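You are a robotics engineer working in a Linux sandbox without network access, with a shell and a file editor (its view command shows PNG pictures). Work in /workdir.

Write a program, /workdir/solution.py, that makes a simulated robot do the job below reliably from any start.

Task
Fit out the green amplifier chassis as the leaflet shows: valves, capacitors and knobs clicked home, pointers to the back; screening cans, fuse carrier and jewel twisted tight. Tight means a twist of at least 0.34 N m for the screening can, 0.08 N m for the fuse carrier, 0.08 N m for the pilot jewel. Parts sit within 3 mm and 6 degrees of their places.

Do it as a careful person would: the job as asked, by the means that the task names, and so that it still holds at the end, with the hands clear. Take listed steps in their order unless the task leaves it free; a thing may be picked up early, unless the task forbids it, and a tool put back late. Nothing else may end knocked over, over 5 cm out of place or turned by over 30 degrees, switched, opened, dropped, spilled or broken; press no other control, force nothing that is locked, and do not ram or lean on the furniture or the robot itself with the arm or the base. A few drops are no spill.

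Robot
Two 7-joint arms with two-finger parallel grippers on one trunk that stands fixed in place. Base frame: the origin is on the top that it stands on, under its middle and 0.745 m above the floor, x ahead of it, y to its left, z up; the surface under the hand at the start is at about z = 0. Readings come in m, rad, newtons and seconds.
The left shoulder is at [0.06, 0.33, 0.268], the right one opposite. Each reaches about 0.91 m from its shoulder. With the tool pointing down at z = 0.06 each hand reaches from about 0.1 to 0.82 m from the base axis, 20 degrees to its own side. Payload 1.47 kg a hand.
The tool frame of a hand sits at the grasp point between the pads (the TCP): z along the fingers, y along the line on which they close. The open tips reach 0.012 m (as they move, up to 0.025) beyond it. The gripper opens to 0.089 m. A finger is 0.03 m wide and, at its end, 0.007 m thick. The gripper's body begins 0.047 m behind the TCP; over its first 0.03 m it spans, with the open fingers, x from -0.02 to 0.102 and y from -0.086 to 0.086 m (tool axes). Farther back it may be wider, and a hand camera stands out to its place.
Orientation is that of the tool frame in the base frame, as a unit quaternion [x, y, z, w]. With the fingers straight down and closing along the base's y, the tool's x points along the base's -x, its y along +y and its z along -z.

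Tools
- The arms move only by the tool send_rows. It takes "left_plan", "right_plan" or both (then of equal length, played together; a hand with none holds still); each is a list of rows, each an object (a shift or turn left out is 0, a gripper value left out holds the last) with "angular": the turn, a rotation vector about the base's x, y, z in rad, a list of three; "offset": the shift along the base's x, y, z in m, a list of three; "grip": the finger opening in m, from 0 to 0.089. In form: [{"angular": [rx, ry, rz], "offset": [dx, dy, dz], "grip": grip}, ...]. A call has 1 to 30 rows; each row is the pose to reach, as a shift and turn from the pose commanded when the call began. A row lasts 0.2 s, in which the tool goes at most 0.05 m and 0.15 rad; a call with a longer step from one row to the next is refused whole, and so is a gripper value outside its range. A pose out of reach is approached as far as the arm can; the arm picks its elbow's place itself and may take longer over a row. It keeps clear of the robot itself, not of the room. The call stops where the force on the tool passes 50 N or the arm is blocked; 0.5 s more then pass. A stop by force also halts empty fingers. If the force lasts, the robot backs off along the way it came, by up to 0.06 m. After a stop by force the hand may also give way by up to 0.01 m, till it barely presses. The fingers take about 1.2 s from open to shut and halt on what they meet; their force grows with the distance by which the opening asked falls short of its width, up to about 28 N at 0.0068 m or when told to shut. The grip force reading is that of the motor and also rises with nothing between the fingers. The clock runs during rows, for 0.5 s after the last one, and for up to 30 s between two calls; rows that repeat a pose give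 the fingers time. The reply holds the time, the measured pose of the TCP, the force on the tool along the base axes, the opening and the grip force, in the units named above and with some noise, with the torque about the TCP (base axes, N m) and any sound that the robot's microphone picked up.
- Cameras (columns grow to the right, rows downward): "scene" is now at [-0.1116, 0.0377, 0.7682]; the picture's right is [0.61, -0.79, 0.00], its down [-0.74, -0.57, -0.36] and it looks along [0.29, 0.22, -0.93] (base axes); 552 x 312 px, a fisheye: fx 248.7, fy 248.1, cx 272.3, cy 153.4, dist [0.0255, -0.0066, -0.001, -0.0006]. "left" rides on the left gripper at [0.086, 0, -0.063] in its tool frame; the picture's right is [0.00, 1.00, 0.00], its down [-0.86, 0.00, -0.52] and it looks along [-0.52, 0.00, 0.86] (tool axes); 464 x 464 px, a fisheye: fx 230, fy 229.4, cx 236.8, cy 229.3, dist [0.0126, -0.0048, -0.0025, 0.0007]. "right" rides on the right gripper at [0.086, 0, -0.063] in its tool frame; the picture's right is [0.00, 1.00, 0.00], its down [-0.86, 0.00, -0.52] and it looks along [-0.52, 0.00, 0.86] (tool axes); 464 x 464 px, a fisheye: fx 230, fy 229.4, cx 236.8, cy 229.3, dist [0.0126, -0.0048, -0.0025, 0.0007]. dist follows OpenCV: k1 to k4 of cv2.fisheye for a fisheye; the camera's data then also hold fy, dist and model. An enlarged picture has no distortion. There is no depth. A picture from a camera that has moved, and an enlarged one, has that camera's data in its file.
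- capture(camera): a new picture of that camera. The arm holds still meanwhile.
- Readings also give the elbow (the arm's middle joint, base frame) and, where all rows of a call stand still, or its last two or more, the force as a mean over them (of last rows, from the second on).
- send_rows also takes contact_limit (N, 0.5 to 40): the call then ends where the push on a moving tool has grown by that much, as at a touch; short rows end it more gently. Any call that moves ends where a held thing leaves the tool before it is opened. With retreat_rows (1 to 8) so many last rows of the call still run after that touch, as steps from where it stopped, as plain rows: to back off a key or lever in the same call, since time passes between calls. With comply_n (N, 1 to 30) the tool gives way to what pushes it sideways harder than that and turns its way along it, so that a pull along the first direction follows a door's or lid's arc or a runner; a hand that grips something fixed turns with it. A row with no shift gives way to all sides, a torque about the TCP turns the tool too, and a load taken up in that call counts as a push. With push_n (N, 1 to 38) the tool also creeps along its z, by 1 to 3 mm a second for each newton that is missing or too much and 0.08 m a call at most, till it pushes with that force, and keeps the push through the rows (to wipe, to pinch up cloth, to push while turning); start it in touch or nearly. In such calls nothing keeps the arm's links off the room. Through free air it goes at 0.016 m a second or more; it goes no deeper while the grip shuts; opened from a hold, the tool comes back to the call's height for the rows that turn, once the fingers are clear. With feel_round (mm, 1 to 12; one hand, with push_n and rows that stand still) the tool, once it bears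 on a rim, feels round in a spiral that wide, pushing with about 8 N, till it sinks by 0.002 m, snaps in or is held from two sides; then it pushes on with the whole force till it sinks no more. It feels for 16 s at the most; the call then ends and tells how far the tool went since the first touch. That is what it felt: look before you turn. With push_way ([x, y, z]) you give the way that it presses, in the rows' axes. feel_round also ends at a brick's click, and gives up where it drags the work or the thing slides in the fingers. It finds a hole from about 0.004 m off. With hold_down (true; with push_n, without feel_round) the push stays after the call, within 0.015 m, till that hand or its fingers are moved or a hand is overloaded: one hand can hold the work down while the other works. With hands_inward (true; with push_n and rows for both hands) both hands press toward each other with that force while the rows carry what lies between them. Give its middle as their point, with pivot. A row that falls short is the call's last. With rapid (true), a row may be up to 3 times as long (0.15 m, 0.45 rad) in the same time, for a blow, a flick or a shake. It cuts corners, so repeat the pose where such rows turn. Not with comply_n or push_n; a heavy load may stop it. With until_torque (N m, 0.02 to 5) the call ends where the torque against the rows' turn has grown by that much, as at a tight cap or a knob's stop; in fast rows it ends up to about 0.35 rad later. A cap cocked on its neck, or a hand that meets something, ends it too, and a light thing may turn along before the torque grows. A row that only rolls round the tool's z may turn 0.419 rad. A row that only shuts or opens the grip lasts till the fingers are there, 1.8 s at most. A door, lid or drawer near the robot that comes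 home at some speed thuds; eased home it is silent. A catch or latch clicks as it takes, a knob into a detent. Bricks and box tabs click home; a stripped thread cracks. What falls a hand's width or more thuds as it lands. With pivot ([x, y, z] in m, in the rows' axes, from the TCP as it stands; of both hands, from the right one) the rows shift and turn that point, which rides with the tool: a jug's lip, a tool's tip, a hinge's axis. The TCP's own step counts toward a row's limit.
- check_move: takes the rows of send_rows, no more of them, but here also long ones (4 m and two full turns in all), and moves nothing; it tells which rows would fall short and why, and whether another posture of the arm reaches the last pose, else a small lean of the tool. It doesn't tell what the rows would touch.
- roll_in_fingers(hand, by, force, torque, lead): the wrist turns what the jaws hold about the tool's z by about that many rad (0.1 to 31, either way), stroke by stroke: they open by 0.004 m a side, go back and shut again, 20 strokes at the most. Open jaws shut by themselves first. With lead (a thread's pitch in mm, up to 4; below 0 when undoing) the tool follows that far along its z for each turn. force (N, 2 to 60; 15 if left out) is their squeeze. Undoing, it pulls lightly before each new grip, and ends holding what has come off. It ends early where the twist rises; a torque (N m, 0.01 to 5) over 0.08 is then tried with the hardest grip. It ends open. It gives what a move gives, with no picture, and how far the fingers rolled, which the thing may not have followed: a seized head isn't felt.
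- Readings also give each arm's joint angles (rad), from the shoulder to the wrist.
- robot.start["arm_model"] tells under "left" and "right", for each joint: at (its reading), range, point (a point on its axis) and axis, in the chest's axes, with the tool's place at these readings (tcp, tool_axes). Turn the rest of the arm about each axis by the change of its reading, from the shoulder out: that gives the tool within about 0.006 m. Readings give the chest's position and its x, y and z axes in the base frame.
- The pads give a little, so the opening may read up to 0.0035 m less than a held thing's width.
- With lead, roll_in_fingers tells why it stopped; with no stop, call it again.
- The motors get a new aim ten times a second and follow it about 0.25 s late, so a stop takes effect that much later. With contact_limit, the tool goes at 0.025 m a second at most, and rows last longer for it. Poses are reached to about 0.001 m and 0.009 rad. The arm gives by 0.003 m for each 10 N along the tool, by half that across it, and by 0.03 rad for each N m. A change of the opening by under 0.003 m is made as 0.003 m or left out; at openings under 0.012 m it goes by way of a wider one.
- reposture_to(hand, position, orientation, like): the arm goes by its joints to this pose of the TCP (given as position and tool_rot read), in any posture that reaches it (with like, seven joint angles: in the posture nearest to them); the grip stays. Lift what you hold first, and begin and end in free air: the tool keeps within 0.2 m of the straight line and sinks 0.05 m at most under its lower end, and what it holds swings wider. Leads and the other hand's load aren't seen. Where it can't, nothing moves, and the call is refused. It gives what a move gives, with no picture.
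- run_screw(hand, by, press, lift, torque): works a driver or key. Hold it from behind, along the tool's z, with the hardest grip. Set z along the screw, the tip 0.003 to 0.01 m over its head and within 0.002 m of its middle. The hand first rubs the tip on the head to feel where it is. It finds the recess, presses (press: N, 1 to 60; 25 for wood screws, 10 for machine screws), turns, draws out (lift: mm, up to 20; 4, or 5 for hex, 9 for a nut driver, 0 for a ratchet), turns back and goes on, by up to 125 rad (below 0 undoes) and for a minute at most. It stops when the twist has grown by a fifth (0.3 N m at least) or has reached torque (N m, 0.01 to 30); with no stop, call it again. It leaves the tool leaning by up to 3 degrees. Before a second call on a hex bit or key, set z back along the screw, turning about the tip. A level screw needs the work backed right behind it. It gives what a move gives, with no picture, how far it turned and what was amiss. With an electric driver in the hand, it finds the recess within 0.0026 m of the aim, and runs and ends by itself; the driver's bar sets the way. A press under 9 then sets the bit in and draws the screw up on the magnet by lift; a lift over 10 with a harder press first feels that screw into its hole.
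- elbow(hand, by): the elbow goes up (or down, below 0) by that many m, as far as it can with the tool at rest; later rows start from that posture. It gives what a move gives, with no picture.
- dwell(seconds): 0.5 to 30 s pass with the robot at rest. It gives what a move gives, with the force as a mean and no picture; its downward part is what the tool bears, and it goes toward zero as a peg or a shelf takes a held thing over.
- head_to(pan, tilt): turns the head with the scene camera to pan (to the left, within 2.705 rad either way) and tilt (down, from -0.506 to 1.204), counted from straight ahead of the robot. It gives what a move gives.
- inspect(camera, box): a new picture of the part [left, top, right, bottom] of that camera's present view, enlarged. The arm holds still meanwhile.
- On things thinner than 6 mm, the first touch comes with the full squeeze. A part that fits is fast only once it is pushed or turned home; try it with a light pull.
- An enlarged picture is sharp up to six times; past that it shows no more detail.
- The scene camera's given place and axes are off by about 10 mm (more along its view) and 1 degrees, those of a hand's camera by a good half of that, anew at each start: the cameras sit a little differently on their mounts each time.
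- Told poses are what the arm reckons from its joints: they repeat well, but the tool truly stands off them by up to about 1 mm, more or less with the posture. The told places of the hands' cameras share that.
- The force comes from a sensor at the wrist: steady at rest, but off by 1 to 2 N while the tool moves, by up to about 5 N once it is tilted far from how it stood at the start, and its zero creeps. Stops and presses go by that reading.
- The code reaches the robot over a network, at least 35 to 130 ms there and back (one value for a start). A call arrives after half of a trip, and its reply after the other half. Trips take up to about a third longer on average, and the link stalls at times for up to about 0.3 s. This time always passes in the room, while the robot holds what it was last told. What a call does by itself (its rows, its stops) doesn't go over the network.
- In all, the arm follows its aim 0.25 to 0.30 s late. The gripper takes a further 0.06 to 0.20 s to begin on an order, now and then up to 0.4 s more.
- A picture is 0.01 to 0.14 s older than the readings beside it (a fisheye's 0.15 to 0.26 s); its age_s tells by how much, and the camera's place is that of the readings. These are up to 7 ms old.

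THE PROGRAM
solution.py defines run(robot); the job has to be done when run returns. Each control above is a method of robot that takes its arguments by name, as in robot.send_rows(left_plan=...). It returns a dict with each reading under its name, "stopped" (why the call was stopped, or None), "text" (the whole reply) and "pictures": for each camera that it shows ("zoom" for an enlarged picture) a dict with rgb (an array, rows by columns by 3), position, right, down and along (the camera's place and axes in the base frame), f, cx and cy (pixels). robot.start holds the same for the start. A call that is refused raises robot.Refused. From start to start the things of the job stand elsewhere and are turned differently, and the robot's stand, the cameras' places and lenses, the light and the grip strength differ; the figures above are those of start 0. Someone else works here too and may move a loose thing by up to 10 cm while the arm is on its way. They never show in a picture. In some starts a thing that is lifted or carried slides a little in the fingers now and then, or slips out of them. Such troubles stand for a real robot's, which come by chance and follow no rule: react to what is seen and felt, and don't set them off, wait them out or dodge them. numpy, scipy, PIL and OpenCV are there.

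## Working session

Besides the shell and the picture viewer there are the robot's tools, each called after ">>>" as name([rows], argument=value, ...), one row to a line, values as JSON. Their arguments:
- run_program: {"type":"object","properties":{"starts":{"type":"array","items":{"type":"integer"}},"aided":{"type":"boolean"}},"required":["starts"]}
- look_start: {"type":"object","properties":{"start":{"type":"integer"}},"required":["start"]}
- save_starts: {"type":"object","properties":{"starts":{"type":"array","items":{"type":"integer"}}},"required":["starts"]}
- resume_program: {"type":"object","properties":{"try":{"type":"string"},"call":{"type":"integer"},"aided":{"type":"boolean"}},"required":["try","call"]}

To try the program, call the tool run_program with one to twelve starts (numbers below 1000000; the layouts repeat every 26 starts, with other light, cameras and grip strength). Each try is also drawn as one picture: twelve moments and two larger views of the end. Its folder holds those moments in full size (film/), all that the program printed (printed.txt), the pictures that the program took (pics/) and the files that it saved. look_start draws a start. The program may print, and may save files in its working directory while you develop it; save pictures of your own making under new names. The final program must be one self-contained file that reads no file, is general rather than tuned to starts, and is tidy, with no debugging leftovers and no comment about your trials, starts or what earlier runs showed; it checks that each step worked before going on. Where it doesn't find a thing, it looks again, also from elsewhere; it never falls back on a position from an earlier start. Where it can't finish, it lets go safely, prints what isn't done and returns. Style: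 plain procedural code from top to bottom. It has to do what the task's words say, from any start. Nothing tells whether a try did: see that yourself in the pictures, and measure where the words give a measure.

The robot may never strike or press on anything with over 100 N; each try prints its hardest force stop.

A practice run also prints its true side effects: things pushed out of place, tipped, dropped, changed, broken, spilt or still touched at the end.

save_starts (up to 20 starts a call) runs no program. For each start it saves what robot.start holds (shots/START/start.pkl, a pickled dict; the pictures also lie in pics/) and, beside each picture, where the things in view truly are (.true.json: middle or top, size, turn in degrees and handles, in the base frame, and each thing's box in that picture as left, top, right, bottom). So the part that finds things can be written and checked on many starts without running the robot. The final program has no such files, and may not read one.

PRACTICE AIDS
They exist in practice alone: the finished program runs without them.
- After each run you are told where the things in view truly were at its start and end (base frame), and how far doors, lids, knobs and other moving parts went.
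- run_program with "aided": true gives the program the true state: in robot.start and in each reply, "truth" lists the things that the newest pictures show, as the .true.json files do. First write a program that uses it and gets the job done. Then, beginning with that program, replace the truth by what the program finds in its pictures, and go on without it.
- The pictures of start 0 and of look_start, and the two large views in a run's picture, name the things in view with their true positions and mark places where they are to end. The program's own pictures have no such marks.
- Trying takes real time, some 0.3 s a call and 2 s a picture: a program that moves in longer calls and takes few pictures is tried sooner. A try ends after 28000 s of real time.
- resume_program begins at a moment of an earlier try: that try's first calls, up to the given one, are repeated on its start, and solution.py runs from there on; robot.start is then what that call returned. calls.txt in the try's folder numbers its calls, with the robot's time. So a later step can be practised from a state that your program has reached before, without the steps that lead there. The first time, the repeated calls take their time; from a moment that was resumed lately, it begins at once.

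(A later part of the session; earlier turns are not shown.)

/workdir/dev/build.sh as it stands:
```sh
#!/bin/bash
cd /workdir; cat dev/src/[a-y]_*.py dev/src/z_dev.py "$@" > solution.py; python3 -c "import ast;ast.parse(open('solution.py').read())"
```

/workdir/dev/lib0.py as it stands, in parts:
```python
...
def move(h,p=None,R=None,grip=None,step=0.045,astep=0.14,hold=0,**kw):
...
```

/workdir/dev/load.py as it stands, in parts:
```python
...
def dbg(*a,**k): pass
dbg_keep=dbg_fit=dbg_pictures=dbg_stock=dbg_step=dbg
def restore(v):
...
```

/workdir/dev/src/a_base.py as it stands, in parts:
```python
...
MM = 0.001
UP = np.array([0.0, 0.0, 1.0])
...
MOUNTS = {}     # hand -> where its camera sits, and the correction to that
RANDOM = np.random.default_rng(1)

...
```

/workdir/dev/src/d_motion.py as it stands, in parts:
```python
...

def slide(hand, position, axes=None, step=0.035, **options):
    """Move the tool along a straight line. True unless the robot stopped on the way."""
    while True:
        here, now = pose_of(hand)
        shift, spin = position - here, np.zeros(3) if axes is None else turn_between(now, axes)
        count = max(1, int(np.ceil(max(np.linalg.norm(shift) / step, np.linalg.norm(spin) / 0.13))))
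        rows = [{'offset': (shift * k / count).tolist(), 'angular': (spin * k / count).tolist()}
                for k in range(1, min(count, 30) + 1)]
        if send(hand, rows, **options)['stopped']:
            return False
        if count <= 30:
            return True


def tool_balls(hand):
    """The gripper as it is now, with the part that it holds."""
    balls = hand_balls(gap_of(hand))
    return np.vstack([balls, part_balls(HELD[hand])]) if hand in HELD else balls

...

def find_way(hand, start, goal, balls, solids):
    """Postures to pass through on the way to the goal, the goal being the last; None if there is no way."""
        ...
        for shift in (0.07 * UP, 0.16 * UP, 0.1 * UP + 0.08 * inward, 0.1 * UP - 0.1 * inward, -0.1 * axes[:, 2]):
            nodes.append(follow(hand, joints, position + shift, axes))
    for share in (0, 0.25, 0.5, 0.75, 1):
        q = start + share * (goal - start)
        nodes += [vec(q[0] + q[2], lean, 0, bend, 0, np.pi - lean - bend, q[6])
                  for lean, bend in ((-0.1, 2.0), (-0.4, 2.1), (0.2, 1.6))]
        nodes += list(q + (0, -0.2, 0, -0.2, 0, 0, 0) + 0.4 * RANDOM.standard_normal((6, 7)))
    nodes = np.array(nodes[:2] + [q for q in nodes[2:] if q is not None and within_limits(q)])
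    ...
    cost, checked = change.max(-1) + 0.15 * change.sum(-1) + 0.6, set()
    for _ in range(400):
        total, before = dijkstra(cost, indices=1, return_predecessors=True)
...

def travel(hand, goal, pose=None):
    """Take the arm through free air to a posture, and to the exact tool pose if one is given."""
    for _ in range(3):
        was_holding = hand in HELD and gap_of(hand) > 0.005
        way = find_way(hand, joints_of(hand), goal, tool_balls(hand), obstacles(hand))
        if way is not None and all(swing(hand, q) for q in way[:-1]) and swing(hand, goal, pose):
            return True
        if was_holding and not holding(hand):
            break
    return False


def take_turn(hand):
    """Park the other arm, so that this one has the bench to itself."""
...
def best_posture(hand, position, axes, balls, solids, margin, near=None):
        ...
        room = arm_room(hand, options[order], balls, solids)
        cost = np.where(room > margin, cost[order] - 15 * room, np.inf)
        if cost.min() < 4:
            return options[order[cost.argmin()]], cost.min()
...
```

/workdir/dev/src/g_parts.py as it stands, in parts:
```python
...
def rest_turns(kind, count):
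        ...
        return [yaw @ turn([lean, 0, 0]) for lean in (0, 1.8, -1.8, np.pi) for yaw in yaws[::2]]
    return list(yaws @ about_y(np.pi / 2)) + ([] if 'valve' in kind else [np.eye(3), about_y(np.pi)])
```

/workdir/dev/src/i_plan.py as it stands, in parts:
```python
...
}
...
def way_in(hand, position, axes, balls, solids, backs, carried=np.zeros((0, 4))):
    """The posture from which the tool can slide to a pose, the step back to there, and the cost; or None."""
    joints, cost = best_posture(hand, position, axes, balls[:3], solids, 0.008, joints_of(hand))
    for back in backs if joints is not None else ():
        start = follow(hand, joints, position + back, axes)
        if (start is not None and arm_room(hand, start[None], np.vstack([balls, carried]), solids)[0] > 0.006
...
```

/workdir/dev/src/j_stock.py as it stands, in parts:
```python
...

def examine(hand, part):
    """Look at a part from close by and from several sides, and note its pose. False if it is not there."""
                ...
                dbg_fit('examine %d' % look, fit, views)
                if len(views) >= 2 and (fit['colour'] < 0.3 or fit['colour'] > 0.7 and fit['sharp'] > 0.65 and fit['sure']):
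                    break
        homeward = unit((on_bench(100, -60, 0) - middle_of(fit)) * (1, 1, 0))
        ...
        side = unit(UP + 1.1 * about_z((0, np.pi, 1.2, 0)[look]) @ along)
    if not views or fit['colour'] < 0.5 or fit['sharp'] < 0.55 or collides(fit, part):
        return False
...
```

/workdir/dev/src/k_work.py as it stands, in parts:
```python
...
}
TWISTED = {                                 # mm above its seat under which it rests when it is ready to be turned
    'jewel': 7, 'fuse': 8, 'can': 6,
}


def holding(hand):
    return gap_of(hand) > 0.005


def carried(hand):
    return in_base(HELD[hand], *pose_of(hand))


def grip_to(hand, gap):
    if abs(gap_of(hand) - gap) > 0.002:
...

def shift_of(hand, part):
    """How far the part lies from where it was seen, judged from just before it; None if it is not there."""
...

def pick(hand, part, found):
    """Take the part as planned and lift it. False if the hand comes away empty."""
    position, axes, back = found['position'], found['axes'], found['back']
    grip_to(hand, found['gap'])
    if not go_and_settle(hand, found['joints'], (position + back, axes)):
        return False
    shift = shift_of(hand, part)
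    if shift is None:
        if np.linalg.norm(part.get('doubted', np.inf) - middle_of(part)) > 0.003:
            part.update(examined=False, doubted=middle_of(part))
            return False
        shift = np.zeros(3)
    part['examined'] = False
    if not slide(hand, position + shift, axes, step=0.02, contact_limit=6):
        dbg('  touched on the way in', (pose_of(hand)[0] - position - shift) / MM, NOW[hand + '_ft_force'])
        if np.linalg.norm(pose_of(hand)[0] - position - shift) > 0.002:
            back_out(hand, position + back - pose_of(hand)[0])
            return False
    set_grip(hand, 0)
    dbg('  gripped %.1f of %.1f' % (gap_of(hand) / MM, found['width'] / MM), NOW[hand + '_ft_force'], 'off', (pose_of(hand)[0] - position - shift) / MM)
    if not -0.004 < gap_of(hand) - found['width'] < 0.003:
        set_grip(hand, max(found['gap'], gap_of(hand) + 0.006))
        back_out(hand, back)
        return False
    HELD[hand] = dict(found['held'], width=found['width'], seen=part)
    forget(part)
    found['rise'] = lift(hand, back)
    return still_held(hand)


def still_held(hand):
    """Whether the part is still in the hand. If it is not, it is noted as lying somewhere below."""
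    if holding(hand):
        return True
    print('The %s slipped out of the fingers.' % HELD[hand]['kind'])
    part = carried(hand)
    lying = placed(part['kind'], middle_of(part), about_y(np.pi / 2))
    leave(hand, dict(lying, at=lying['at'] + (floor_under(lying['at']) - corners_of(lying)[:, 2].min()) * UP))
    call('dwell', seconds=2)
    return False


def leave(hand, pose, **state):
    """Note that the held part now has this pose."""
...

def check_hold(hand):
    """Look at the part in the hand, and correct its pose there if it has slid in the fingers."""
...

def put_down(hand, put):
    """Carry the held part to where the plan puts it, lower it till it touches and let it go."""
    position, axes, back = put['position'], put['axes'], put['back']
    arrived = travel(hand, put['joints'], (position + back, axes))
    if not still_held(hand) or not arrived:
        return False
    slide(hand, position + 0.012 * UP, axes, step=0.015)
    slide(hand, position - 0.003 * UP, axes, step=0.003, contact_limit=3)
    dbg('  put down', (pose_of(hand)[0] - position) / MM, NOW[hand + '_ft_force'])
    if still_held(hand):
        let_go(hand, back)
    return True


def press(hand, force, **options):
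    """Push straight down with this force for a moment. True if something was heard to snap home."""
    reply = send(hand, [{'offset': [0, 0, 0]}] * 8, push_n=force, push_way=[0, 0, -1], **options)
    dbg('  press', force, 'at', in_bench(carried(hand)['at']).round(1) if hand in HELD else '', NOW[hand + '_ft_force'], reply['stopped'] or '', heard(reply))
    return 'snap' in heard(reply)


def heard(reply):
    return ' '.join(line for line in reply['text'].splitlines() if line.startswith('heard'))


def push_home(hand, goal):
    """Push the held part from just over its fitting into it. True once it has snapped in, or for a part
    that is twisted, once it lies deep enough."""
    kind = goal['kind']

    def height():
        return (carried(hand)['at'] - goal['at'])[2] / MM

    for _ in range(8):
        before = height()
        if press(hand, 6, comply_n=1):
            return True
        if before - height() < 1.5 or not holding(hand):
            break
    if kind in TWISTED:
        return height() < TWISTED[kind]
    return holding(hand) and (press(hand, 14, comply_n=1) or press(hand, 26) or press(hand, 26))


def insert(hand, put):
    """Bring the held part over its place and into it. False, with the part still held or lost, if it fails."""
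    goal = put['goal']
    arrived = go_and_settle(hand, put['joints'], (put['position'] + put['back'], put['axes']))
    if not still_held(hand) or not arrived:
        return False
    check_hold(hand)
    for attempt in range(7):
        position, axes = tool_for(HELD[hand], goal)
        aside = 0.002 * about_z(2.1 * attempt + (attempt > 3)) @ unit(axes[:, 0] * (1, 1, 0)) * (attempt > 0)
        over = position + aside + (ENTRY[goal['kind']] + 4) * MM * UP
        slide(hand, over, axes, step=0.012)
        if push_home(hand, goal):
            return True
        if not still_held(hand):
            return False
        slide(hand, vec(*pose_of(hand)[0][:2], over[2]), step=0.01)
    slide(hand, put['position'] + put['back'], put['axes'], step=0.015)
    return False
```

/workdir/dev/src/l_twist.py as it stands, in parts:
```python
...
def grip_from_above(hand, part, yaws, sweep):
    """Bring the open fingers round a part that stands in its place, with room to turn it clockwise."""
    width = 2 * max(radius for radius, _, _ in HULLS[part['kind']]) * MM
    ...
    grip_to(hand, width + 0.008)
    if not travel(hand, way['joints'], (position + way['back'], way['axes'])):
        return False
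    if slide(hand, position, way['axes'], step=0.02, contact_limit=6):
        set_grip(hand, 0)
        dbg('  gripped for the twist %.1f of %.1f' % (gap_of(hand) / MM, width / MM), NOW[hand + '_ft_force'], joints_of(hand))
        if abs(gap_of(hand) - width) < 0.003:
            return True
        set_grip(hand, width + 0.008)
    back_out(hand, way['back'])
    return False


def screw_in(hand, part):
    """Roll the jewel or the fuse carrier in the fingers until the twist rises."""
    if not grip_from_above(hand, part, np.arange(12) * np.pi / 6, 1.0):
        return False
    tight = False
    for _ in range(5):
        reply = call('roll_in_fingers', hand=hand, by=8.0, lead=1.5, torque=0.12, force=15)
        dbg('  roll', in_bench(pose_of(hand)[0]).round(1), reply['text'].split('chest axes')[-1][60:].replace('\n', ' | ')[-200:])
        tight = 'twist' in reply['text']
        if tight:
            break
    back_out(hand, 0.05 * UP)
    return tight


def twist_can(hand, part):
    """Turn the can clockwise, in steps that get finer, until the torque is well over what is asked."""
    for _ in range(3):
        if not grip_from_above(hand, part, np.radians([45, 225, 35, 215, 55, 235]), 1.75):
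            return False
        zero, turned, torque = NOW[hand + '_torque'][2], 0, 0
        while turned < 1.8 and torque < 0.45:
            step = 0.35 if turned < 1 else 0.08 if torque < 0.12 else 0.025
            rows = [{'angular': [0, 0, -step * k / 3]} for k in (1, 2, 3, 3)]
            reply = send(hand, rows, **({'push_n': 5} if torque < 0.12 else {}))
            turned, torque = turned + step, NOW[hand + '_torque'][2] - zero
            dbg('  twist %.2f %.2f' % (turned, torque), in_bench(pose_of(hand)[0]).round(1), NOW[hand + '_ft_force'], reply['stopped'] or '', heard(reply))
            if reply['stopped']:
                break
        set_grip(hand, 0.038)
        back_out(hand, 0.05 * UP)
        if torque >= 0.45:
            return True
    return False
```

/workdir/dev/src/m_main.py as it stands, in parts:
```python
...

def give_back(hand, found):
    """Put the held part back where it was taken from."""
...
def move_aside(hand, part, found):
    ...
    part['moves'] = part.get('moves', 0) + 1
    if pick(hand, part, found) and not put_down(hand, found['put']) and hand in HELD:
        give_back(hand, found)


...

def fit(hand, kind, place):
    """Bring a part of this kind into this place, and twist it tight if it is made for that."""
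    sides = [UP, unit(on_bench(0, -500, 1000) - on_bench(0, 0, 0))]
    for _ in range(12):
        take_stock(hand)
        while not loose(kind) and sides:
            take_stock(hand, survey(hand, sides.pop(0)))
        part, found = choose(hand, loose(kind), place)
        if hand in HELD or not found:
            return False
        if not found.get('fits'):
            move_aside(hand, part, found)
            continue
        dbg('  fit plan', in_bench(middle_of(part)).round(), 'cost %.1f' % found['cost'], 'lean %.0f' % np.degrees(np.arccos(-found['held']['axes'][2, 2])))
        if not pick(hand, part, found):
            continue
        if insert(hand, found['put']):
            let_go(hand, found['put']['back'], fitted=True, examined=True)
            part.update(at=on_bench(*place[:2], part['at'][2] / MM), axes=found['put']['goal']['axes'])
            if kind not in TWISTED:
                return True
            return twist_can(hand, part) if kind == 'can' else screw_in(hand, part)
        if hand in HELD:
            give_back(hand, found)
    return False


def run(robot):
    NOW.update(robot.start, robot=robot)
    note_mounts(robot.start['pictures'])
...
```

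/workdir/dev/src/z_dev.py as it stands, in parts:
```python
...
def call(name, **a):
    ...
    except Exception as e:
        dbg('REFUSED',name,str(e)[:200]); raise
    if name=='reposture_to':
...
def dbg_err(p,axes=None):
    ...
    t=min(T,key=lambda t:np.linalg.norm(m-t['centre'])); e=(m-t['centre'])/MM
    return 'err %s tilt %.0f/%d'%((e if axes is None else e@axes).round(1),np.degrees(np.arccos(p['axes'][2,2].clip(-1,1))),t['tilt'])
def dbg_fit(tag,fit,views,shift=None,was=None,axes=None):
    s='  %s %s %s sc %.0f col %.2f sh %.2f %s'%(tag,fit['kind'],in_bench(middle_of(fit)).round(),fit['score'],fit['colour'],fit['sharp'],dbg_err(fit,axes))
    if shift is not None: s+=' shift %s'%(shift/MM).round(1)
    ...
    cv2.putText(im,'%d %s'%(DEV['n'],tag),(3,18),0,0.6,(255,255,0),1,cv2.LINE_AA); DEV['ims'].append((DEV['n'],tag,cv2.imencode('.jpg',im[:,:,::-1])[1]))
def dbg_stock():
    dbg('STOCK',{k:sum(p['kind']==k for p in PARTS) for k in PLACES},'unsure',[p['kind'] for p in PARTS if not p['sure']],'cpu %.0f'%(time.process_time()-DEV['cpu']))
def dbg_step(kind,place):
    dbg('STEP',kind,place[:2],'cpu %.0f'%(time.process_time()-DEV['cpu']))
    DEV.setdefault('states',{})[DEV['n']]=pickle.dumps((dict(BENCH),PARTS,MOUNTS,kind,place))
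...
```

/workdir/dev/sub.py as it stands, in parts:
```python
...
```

```bash
cd /workdir; python3 - <<'EOF'
exec(open('/workdir/dev/sub.py').read())
sub('a_base.py',"RANDOM =","BARRED = []     # tool poses that the arm failed to reach or to work from\nRANDOM =")
redef('d_motion.py','slide','''
def slide(hand, position, axes=None, step=0.035, **options):
    """Move the tool along a straight line. True if it got there."""
    while True:
        here, now = pose_of(hand)
        shift, spin = position - here, np.zeros(3) if axes is None else turn_between(now, axes)
        count = max(1, int(np.ceil(max(np.linalg.norm(shift) / step, np.linalg.norm(spin) / 0.13))))
        rows = [{'offset': (shift * k / count).tolist(), 'angular': (spin * k / count).tolist()}
                for k in range(1, min(count, 30) + 1)]
        stopped = send(hand, rows, **options)['stopped']
        if stopped or count <= 30 or np.linalg.norm(pose_of(hand)[0] - here) < 0.01:
            return apart(pose_of(hand), (position, now if axes is None else axes)) < 0.003


def apart(one, other):
    """How far two tool poses are from each other, a radian counting as 5 cm."""
    return np.linalg.norm(one[0] - other[0]) + 0.05 * np.linalg.norm(turn_between(one[1], other[1]))
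''')
sub('d_motion.py','def find_way(hand, start, goal, balls, solids):','def find_way(hand, start, goal, balls, solids, effort):')
sub('d_motion.py',"""            nodes.append(follow(hand, joints, position + shift, axes))
""","""            nodes.append(follow(hand, joints, position + shift, axes))
        nodes += list(joints + 0.2 * RANDOM.standard_normal((12 * effort, 7)))
""")
sub('d_motion.py',"0.4 * RANDOM.standard_normal((6, 7))","0.4 * RANDOM.standard_normal((6 + 5 * effort, 7))")
sub('d_motion.py',"for _ in range(400):","for _ in range(400 * (1 + effort)):")
redef('d_motion.py','swing','''
def swing(hand, joints, pose=None, halvings=4):
    """Move by the joints. A swing that the robot refuses is made in halves, and a short one by rows."""
    position, axes = pose or forward(hand, joints)[:2]
    try:
        return not call('reposture_to', hand=hand, position=position.tolist(), like=joints.tolist(),
                        orientation=Rotation.from_matrix(axes).as_quat().tolist())['stopped']
    except NOW['robot'].Refused:
        start = joints_of(hand)
    if halvings and np.abs(joints - start).max() > 0.2:
        return swing(hand, (start + joints) / 2, None, halvings - 1) and swing(hand, joints, pose, halvings - 1)
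    return apart(pose_of(hand), (position, axes)) < 0.1 and slide(hand, position, axes, step=0.02, contact_limit=10)
''')
redef('d_motion.py','travel','''
def travel(hand, goal, pose=None):
    """Take the arm through free air to a posture, and to the exact tool pose if one is given."""
    gap = gap_of(hand)
    for effort in range(3):
        way = find_way(hand, joints_of(hand), goal, tool_balls(hand), obstacles(hand), effort)
        if way is not None and all(swing(hand, q) for q in way[:-1]) and swing(hand, goal, pose):
            return True
        dbg('  travel failed', effort, 'no way' if way is None else len(way), joints_of(hand).round(2), goal.round(2))
        if gap_of(hand) < gap - 0.005:
            break
    return False
''')
sub('d_motion.py',"np.where(room > margin, cost[order] - 15 * room, np.inf)","np.where(room > margin, cost[order] - 15 * room + 60 * (0.028 - room).clip(0), np.inf)")
sub('d_motion.py',"if cost.min() < 4:","if cost.min() < 5:")
sub('i_plan.py','''the step back to there, and the cost; or None."""
''','''the step back to there, and the cost; or None."""
    if any(apart((position, axes), pose) < 0.018 for pose in BARRED):
        return None
''')
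sub('g_parts.py','''    return list(yaws @ about_y(np.pi / 2)) + ([] if 'valve' in kind else [np.eye(3), about_y(np.pi)])''',
'''    leans = {'fuse': (np.pi / 2, 1.15), 'jewel': (np.pi / 2, 2.29)}.get(kind, (np.pi / 2,))
    lying = [yaw @ about_y(lean) for lean in leans for yaw in yaws]
    return lying + ([] if 'valve' in kind else [np.eye(3), about_y(np.pi)])''')
sub('j_stock.py','''                if len(views) >= 2 and (fit['colour'] < 0.3 or fit['colour'] > 0.7 and fit['sharp'] > 0.65 and fit['sure']):
''','''                if len(views) >= 2 and (merit(fit) < -0.9 or merit(fit) > 0.3 and fit['sure']):
''')
sub('j_stock.py',"fit['colour'] < 0.5 or fit['sharp'] < 0.55 or collides","merit(fit) < 0 or collides")
sub('j_stock.py','''def examine(hand, part):''','''def merit(fit):
    """Above 0 for a fit that can be trusted. Plain glass is mimicked by so much that it has to fit better."""
    return min(fit['colour'], 1.2) + 4 * fit['sharp'] - (4.3 if fit['kind'] == 'small valve' else 3.8)


def examine(hand, part):''')

# ---- handling
sub('k_work.py','''TWISTED = {                                 # mm above its seat under which it rests when it is ready to be turned
    'jewel': 7, 'fuse': 8, 'can': 6,
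}''','''TWISTED = {                                 # mm above its seat at which a part rests when it is ready to be turned
    'jewel': 4.5, 'fuse': 5, 'can': 3,
}''')
redef('k_work.py','holding','''
def holding(hand):
    """Whether the fingers are still as far apart as the part is wide."""
    return gap_of(hand) > HELD[hand]['width'] - 0.005


def bar(way):
    BARRED.append((way['position'], way['axes']))
''')
redef('k_work.py','shift_of','''
def still_there(hand, part):
    """Whether the part still lies as it was seen, judged from just before it."""
    view = close_view(hand, part)
    if not view or outline(view, part) is None:
        return True
    fit = rate([view], refine([view], part, (0.003, 0.003, 0.0003, 0.01, 0.01, 0.1)))
    shift, telling = middle_of(fit) - middle_of(part), 0 if part['kind'] == 'knob' else 2
    dbg_fit('before', fit, [view], shift=shift)
    return (merit(fit) > -0.9 and np.linalg.norm(shift) < 0.0045
            and fit['axes'][:, telling] @ part['axes'][:, telling] > 0.99)
''')
redef('k_work.py','pick','''
def pick(hand, part, found):
    """Take the part as planned and lift it. False if the hand comes away empty."""
    position, axes, back = found['position'], found['axes'], found['back']
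    grip_to(hand, found['gap'])
    if not go_and_settle(hand, found['joints'], (position + back, axes)):
        bar(found)
        return False
    part['examined'] = False
    if not still_there(hand, part) and np.linalg.norm(part.get('doubted', np.inf) - middle_of(part)) > 0.003:
        part['doubted'] = middle_of(part)
        return False
    if slide(hand, position, axes, step=0.02, contact_limit=6):
        set_grip(hand, 0)
        dbg('  gripped %.1f of %.1f' % (gap_of(hand) / MM, found['width'] / MM), NOW[hand + '_ft_force'], 'off', (pose_of(hand)[0] - position) / MM)
        if -0.004 < gap_of(hand) - found['width'] < 0.003:
            HELD[hand] = dict(found['held'], width=found['width'], seen=part)
            forget(part)
            found['rise'] = lift(hand, back)
            return still_held(hand)
        set_grip(hand, min(0.089, max(found['gap'], gap_of(hand) + 0.006)))
    dbg('  pick failed', (pose_of(hand)[0] - position) / MM, NOW[hand + '_ft_force'])
    bar(found)
    back_out(hand, position + back - pose_of(hand)[0])
    return False
''')
redef('k_work.py','still_held','''
def still_held(hand):
    """Whether the part is still in the hand. If it is not, it is noted as lying somewhere below."""
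    if not holding(hand):
        call('dwell', seconds=2)
    if gap_of(hand) > 0.004:
        return True
    print('The %s slipped out of the fingers.' % HELD[hand]['kind'])
    dbg('  SLIPPED at', in_bench(pose_of(hand)[0]).round())
    lying = placed(HELD[hand]['kind'], middle_of(carried(hand)), about_y(np.pi / 2))
    leave(hand, dict(lying, at=lying['at'] + (floor_under(lying['at']) - corners_of(lying)[:, 2].min()) * UP))
    return False
''')
redef('k_work.py','check_hold','''
def poses_in_hand(hand):
    """The pose of the part in the hand as it was taken and as the camera sees it now, the likelier first."""
    part, (position, axes) = carried(hand), pose_of(hand)
    view = close_view(hand, part)
    if not view:
        return [HELD[hand]] * 2
    starts = [placed(part['kind'], middle_of(part) + axes @ vec(x, 0, z) * MM, part['axes'])
              for x, z in ((0, 0), (5, 0), (-5, 0), (0, 6), (0, -6))]
    fits = [rate([view], refine([view], start, (0.003, 0.0005, 0.003, 0.02, 0.15, 0.02), axes=axes)) for start in starts]
    fit = max(fits, key=lambda fit: fit['sharp'] - 12 * np.linalg.norm(middle_of(fit) - middle_of(part)))
    seen, was = dict(HELD[hand], **in_tool(fit, position, axes)), rate([view], part)
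    dbg_fit('in hand', fit, [view], was=was, axes=axes)
    return [seen, HELD[hand]] if fit['sharp'] > was['sharp'] + 0.15 else [HELD[hand], seen]
''')
redef('k_work.py','put_down','''
def put_down(hand, put):
    """Carry the held part to where the plan puts it, lower it till it touches and let it go."""
    position, axes, back = put['position'], put['axes'], put['back']
    arrived = travel(hand, put['joints'], (position + back, axes))
    if not still_held(hand):
        return
    if not arrived or not slide(hand, position + 0.012 * UP, axes, step=0.015):
        bar(put)
        return
    for _ in range(3):
        slide(hand, position - 0.003 * UP, axes, step=0.003, contact_limit=4)
        if pose_of(hand)[0][2] < position[2] + 0.002:
            break
    dbg('  put down', (pose_of(hand)[0] - position) / MM, NOW[hand + '_ft_force'])
    if still_held(hand):
        let_go(hand, back)


def get_rid(hand, found):
    """Empty the hand safely: where the part was taken from, on a free spot, or else straight below."""
    if hand in HELD and 'rise' in found:
        joints = follow(hand, found['joints'], found['position'] + found['rise'], found['axes'])
        put_down(hand, dict(found, joints=found['joints'] if joints is None else joints, back=found['rise']))
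    for _ in range(3):
        if hand in HELD:
            held, spots = HELD[hand], free_spots(hand, carried(hand))
            put = way_to_put(hand, held, held['width'], rests(hand, held, held['width'], spots), obstacles(hand))
            if put:
                put_down(hand, put)
    if hand in HELD:
        slide(hand, pose_of(hand)[0] * (1, 1, 0), step=0.01, contact_limit=6)
        let_go(hand, 0.06 * UP)
''')
redef('k_work.py','push_home','''
def push_home(hand, goal):
    """Push the held part from just over its fitting into it. True once it has snapped in, or for a part
    that is twisted, once it lies deep enough."""
    kind = goal['kind']

    def height():
        return (carried(hand)['at'] - goal['at'])[2] / MM

    for _ in range(20):
        before = height()
        if press(hand, 6, comply_n=1):
            return True
        if before - height() < 1.5 or not holding(hand):
            break
    if kind in TWISTED:
        return holding(hand) and height() < TWISTED[kind] + 5
    return holding(hand) and (press(hand, 14, comply_n=1) or press(hand, 26) or press(hand, 26))
''')
redef('k_work.py','insert','''
def insert(hand, put):
    """Bring the held part over its place and into it. False, with the part still held or lost, if it fails."""
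    goal = put['goal']
    arrived = go_and_settle(hand, put['joints'], (put['position'] + put['back'], put['axes']))
    if not still_held(hand) or not arrived or not holding(hand):
        return False
    guesses = poses_in_hand(hand)
    for attempt in range(8):
        HELD[hand] = guesses[attempt == 1]
        position, axes = tool_for(HELD[hand], goal)
        aside = 0.002 * about_z(2.1 * attempt + (attempt > 4)) @ unit(axes[:, 0] * (1, 1, 0)) * (attempt > 1)
        over = position + aside + (ENTRY[goal['kind']] + 4) * MM * UP
        slide(hand, over, axes, step=0.012, contact_limit=8)
        if apart(pose_of(hand), (vec(*over[:2], pose_of(hand)[0][2]), axes)) > 0.004:
            break
        if push_home(hand, goal):
            return True
        if not still_held(hand):
            return False
        slide(hand, vec(*pose_of(hand)[0][:2], over[2]), step=0.01)
    slide(hand, put['position'] + put['back'], put['axes'], step=0.015)
    return False
''')
# ---- twisting
sub('l_twist.py','''    """Bring the open fingers round a part that stands in its place, with room to turn it clockwise."""''','''    """Take hold of a part that stands in its place, with room to turn it clockwise."""''')
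sub('l_twist.py','''    if not travel(hand, way['joints'], (position + way['back'], way['axes'])):
        return False
    if slide(hand, position, way['axes'], step=0.02, contact_limit=6):
''','''    if not travel(hand, way['joints'], (position + way['back'], way['axes'])):
        bar(way)
        return False
    if slide(hand, position, way['axes'], step=0.02, contact_limit=6):
        NOW['idle torque'] = NOW[hand + '_torque'][2]
''')
sub('l_twist.py',"    back_out(hand, way['back'])\n    return False","    back_out(hand, position + way['back'] - pose_of(hand)[0])\n    return False")
redef('l_twist.py','screw_in','''
def screw_in(hand, part):
    """Roll the jewel or the fuse carrier in the fingers until the twist rises."""
    if not any(grip_from_above(hand, part, np.arange(12) * np.pi / 6, 1.0) for _ in range(4)):
        return False
    tight = False
    for _ in range(5):
        reply = call('roll_in_fingers', hand=hand, by=8.0, lead=1.5, torque=0.12, force=15)
        dbg('  roll', in_bench(pose_of(hand)[0]).round(1), reply['text'].split('chest axes')[-1][60:].replace('\\n', ' | ')[-200:])
        tight = 'twist' in reply['text']
        if tight:
            break
    back_out(hand, 0.05 * UP)
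    return tight
''')
redef('l_twist.py','twist_can','''
def twist_can(hand, part):
    """Turn the can clockwise, pressing it down at first, until the wrist feels more than the twist asked."""
    strokes = 0
    for _ in range(9):
        if not grip_from_above(hand, part, np.radians([45, 225, 35, 215, 55, 235]), 1.75):
            continue
        load = NOW[hand + '_torque'][2] - NOW['idle torque']
        wanted = (0.42, 0.39, 0.38, 0.37, 0.36)[min(strokes, 4)]
        R0 = pose_of(hand)[1]
        reply = send(hand, [{'angular': [0, 0, -0.125 * k]} for k in range(1, 15)],
                     until_torque=max(0.05, wanted - load), **({} if strokes else {'push_n': 5}))
        dbg('  twist', strokes, 'load %.2f turned %.2f tq %.2f' % (load, turn_between(R0, pose_of(hand)[1])[2], NOW[hand + '_torque'][2] - NOW['idle torque']), in_bench(pose_of(hand)[0]).round(1), 'TIGHT' if reply['stopped'] else '', heard(reply), dbg_yaw(hand, part))
        set_grip(hand, 0.038)
        back_out(hand, 0.05 * UP)
        if strokes and 'torque' in (reply['stopped'] or ''):
            return True
        strokes += 1
    return False
''')
# ---- main
redef('m_main.py','give_back','')
sub('m_main.py','''    if pick(hand, part, found) and not put_down(hand, found['put']) and hand in HELD:
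        give_back(hand, found)
''','''    if pick(hand, part, found):
        put_down(hand, found['put'])
        get_rid(hand, found)


def make_room(hand, parts):
    """Move a loose neighbour away from parts that the hand cannot get at. False if there is none to move."""
    others = [(np.linalg.norm(middle_of(other) - middle_of(part)), other) for part in parts for other in PARTS
              if other is not part and not other.get('fitted') and other['kind'] != 'small valve']
    for gap, other in sorted(others, key=lambda pair: pair[0]):
        found = gap < 0.13 and plan_rest(hand, other)
        if found:
            move_aside(hand, other, found)
            return True
    return False


def candidates_for(hand, kind, place):
    """The loose parts that belong in this place. If none is known, the bench is searched again."""
    for side in (None, UP, unit(on_bench(0, -500, 1000) - on_bench(0, 0, 0))):
        take_stock(hand, () if side is None else survey(hand, side))
        parts = [part for part in loose(kind) if part['brown'] == (place == BROWN_SOCKET)]
        if parts:
            break
    return parts
''')
redef('m_main.py','fit','''
def fit(hand, kind, place):
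    """Bring a part of this kind into this place, and twist it tight if it is made for that."""
    BARRED.clear()
    for _ in range(20):
        parts = candidates_for(hand, kind, place)
        part, found = choose(hand, parts, place)
        if not found:
            dbg('  NO PLAN', len(parts), len(BARRED))
            if not parts or not (BARRED or make_room(hand, parts)):
                return False
            BARRED.clear()
        elif not found.get('fits'):
            move_aside(hand, part, found)
        else:
            dbg('  fit plan', in_bench(middle_of(part)).round(), 'cost %.1f' % found['cost'], 'lean %.0f' % np.degrees(np.arccos(-found['held']['axes'][2, 2])))
            if pick(hand, part, found):
                if insert(hand, found['put']):
                    break
                dbg('  INSERT FAILED')
                bar(found['put'])
                get_rid(hand, found)
    else:
        return False
    let_go(hand, found['put']['back'], fitted=True, examined=True)
    part.update(at=on_bench(*place[:2], SEATED[kind] + TWISTED.get(kind, 0)), axes=found['put']['goal']['axes'])
    BARRED.clear()
    return kind not in TWISTED or (twist_can if kind == 'can' else screw_in)(hand, part)
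''')
sub('m_main.py','''    dbg_stock()
''','''    if len(PARTS) < sum(map(len, PLACES.values())):
        dbg_stock()
        take_stock(hand, survey(hand, unit(on_bench(0, -500, 1000) - on_bench(0, 0, 0))))
    dbg_stock()
''')
open('/workdir/dev/src/z_dev.py','a').write('''
def dbg_yaw(hand,part):
    if not NOW.get('truth'): return ''
    call('capture',camera=hand); T=[t for t in NOW.get('truth') or [] if t['name']=='screening can']
    return min(T,key=lambda t:np.linalg.norm(middle_of(part)-t['centre']))['yaw'] if T else ''
''')
sub('z_dev.py',"dbg('REFUSED',name,str(e)[:200]); raise","DEV['refused']=DEV.get('refused',0)+1; DEV['n']-=1\n        if name!='reposture_to': dbg('REFUSED',name,str(e)[:200])\n        raise")
sub('z_dev.py',"dbg('STEP',kind,place[:2],'cpu","dbg('STEP',kind,place[:2],'ref',DEV.get('refused',0),'cpu")
sub('z_dev.py',"np.arccos(p['axes'][2,2].clip(-1,1))","np.arccos(np.clip(p['axes'][2,2],-1,1))")
sub('z_dev.py',"fit['sharp'],dbg_err(fit,axes))","fit['sharp'],dbg_err(fit,axes))+(' vote %.1f'%fit['vote'] if tag[0]=='e' and 'vote' in fit else '')")
sub('m_main.py',"np.arccos(-found['held']['axes'][2, 2])","np.arccos(min(1, -found['held']['axes'][2, 2]))")
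EOF
dev/build.sh; cat dev/t4.py; sed -i "s/dbg_keep=dbg_fit=/dbg_yaw=dbg_keep=dbg_fit=/" dev/load.py; cat dev/lay.py
```

```text
exec(open('/workdir/dev/load.py').read()); exec(open('/workdir/dev/lay.py').read())
v=enter(load('021_start0')[0])
for h in HANDS: NOW[h+'_joint angles']=PARKED[h]
hand='left'
for s in [int(a) for a in sys.argv[2:]] or range(26):
    PARTS[:]=layout(s,int(sys.argv[1])); line=[]; t0=time.time()
    for kind in ORDER:
        for place in PLACES[kind]:
            loose=[p for p in PARTS if p['kind']==kind and not p.get('fitted')]
            if not loose: continue
            part=loose[0]; txt=kind[:3]+':'
            for step in range(4):
                f=plan_fit(hand,part,place)
                if f: txt+='F%d(%.1f)'%(np.degrees(np.arccos(-f['held']['axes'][2,2])),f['cost']); part.update(f['put']['goal'],fitted=True); break
                f=plan_rest(hand,part)
                if not f: txt+='!!NONE %s %s'%((middle_of(part)*1000).round(),part['axes'][:,2].round(1)); part.update(at=on_bench(*place[:2],SEATED[kind]),axes=about_z(BENCH['yaw']+np.pi/2),fitted=True); break
                g=f['put']['goal']; txt+='%s%s%d(%.1f)>'%({(48,2,1):'*',(24,2,4):'**'}.get(f['tier'],''),'L' if abs(g['axes'][2,2])<0.5 else 'S',np.degrees(np.arccos(-f['held']['axes'][2,2])),f['cost'])
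                part.update(g)
                if g['axes'][2,2]>0.5: part.update(axes=frame(UP,g['axes'][:,0]),at=vec(*g['at'][:2],floor_under(g['at'])))
            line.append(txt)
    print(s,'%.0fs'%(time.time()-t0),' '.join(l for l in line if 'F0' not in l[:8] or '!!' in l),flush=True)
def layout(s,flip=0):
    """true parts of a layout; heading of leaning ones guessed; flip: reverse polarity"""
    al={}
    for c in ['scene','right','left']:
        for t in json.load(open(f'/workdir/shots/{s}/pics/000_{c}.true.json'))['things']: al[(t['name'],tuple(t['centre']))]=t
    std_bench(s); out=[]
    LF={0:(-2,0,0),4:(15,11,0),6:(-6,12,0),14:(-45,-11,0),21:(22,4,0),24:(-78,-6,0),11:(-24,3,-.024),2:(-13,-11,0),1:(-85,-8,.05),13:(75,5,0),17:(-55,-10,.06),19:(-70,0,.06),20:(55,0,.04),7:(15,5,0),8:(25,5,0),9:(10,8,0),10:(10,5,0),12:(20,0,0),25:(20,8,0)}
    BENCH['solids']['leaflet']=leaflet(*LF.get(s,(0,5,0)),3)
    for t in al.values():
        kind=KIND.get(t['name'])
        if kind in (None,'small valve'): continue
        c=vec(*t['centre']); tilt=np.radians(t['tilt']); yaw=np.radians(t['yaw'])
        if t['tilt']<25 or t['tilt']>170: axes=about_z(yaw+np.pi/2)@about_y(tilt)
        elif kind=='knob': axes=about_z(yaw+np.pi*flip)@(turn([1.75,0,0])@about_z(-0.37) if t['tilt']<104 else turn([1.87,0,0]))
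        else:
            h=yaw+np.pi/2
            if abs(t['tilt']-90)>3:
                x,y,_=in_bench(c); d=vec(np.sign(x),0,0) if abs(abs(x)-400)<abs(abs(y+20)-140) else vec(0,np.sign(y+20),0)
                d=BENCH['axes']@d; hs=yaw+np.arange(4)*np.pi/2; h=hs[np.argmin([np.cos(a)*d[0]+np.sin(a)*d[1] for a in hs])]+(np.pi if t['tilt']>90 else 0)
            axes=about_z(h)@about_y(tilt)
            if flip: axes=axes@about_y(np.pi)
        p=placed(kind,c-(axes[:,0]*0.0023 if kind=='knob' else 0),axes)
        if abs(t['tilt']-90)<3 and kind!='knob': p['at']=p['at']+UP*(floor_under(c)-corners_of(p)[:,2].min()) if abs(floor_under(c)-corners_of(p)[:,2].min())<0.003 else p['at']
        out.append(p)
    out+=[dict(kind='small valve',at=on_bench(*h),axes=np.eye(3)) for h in RACK_HOLES['small valve']]
    return out
ORDER=['knob','jewel','fuse','capacitor','small valve','can','black valve','brown valve']
```

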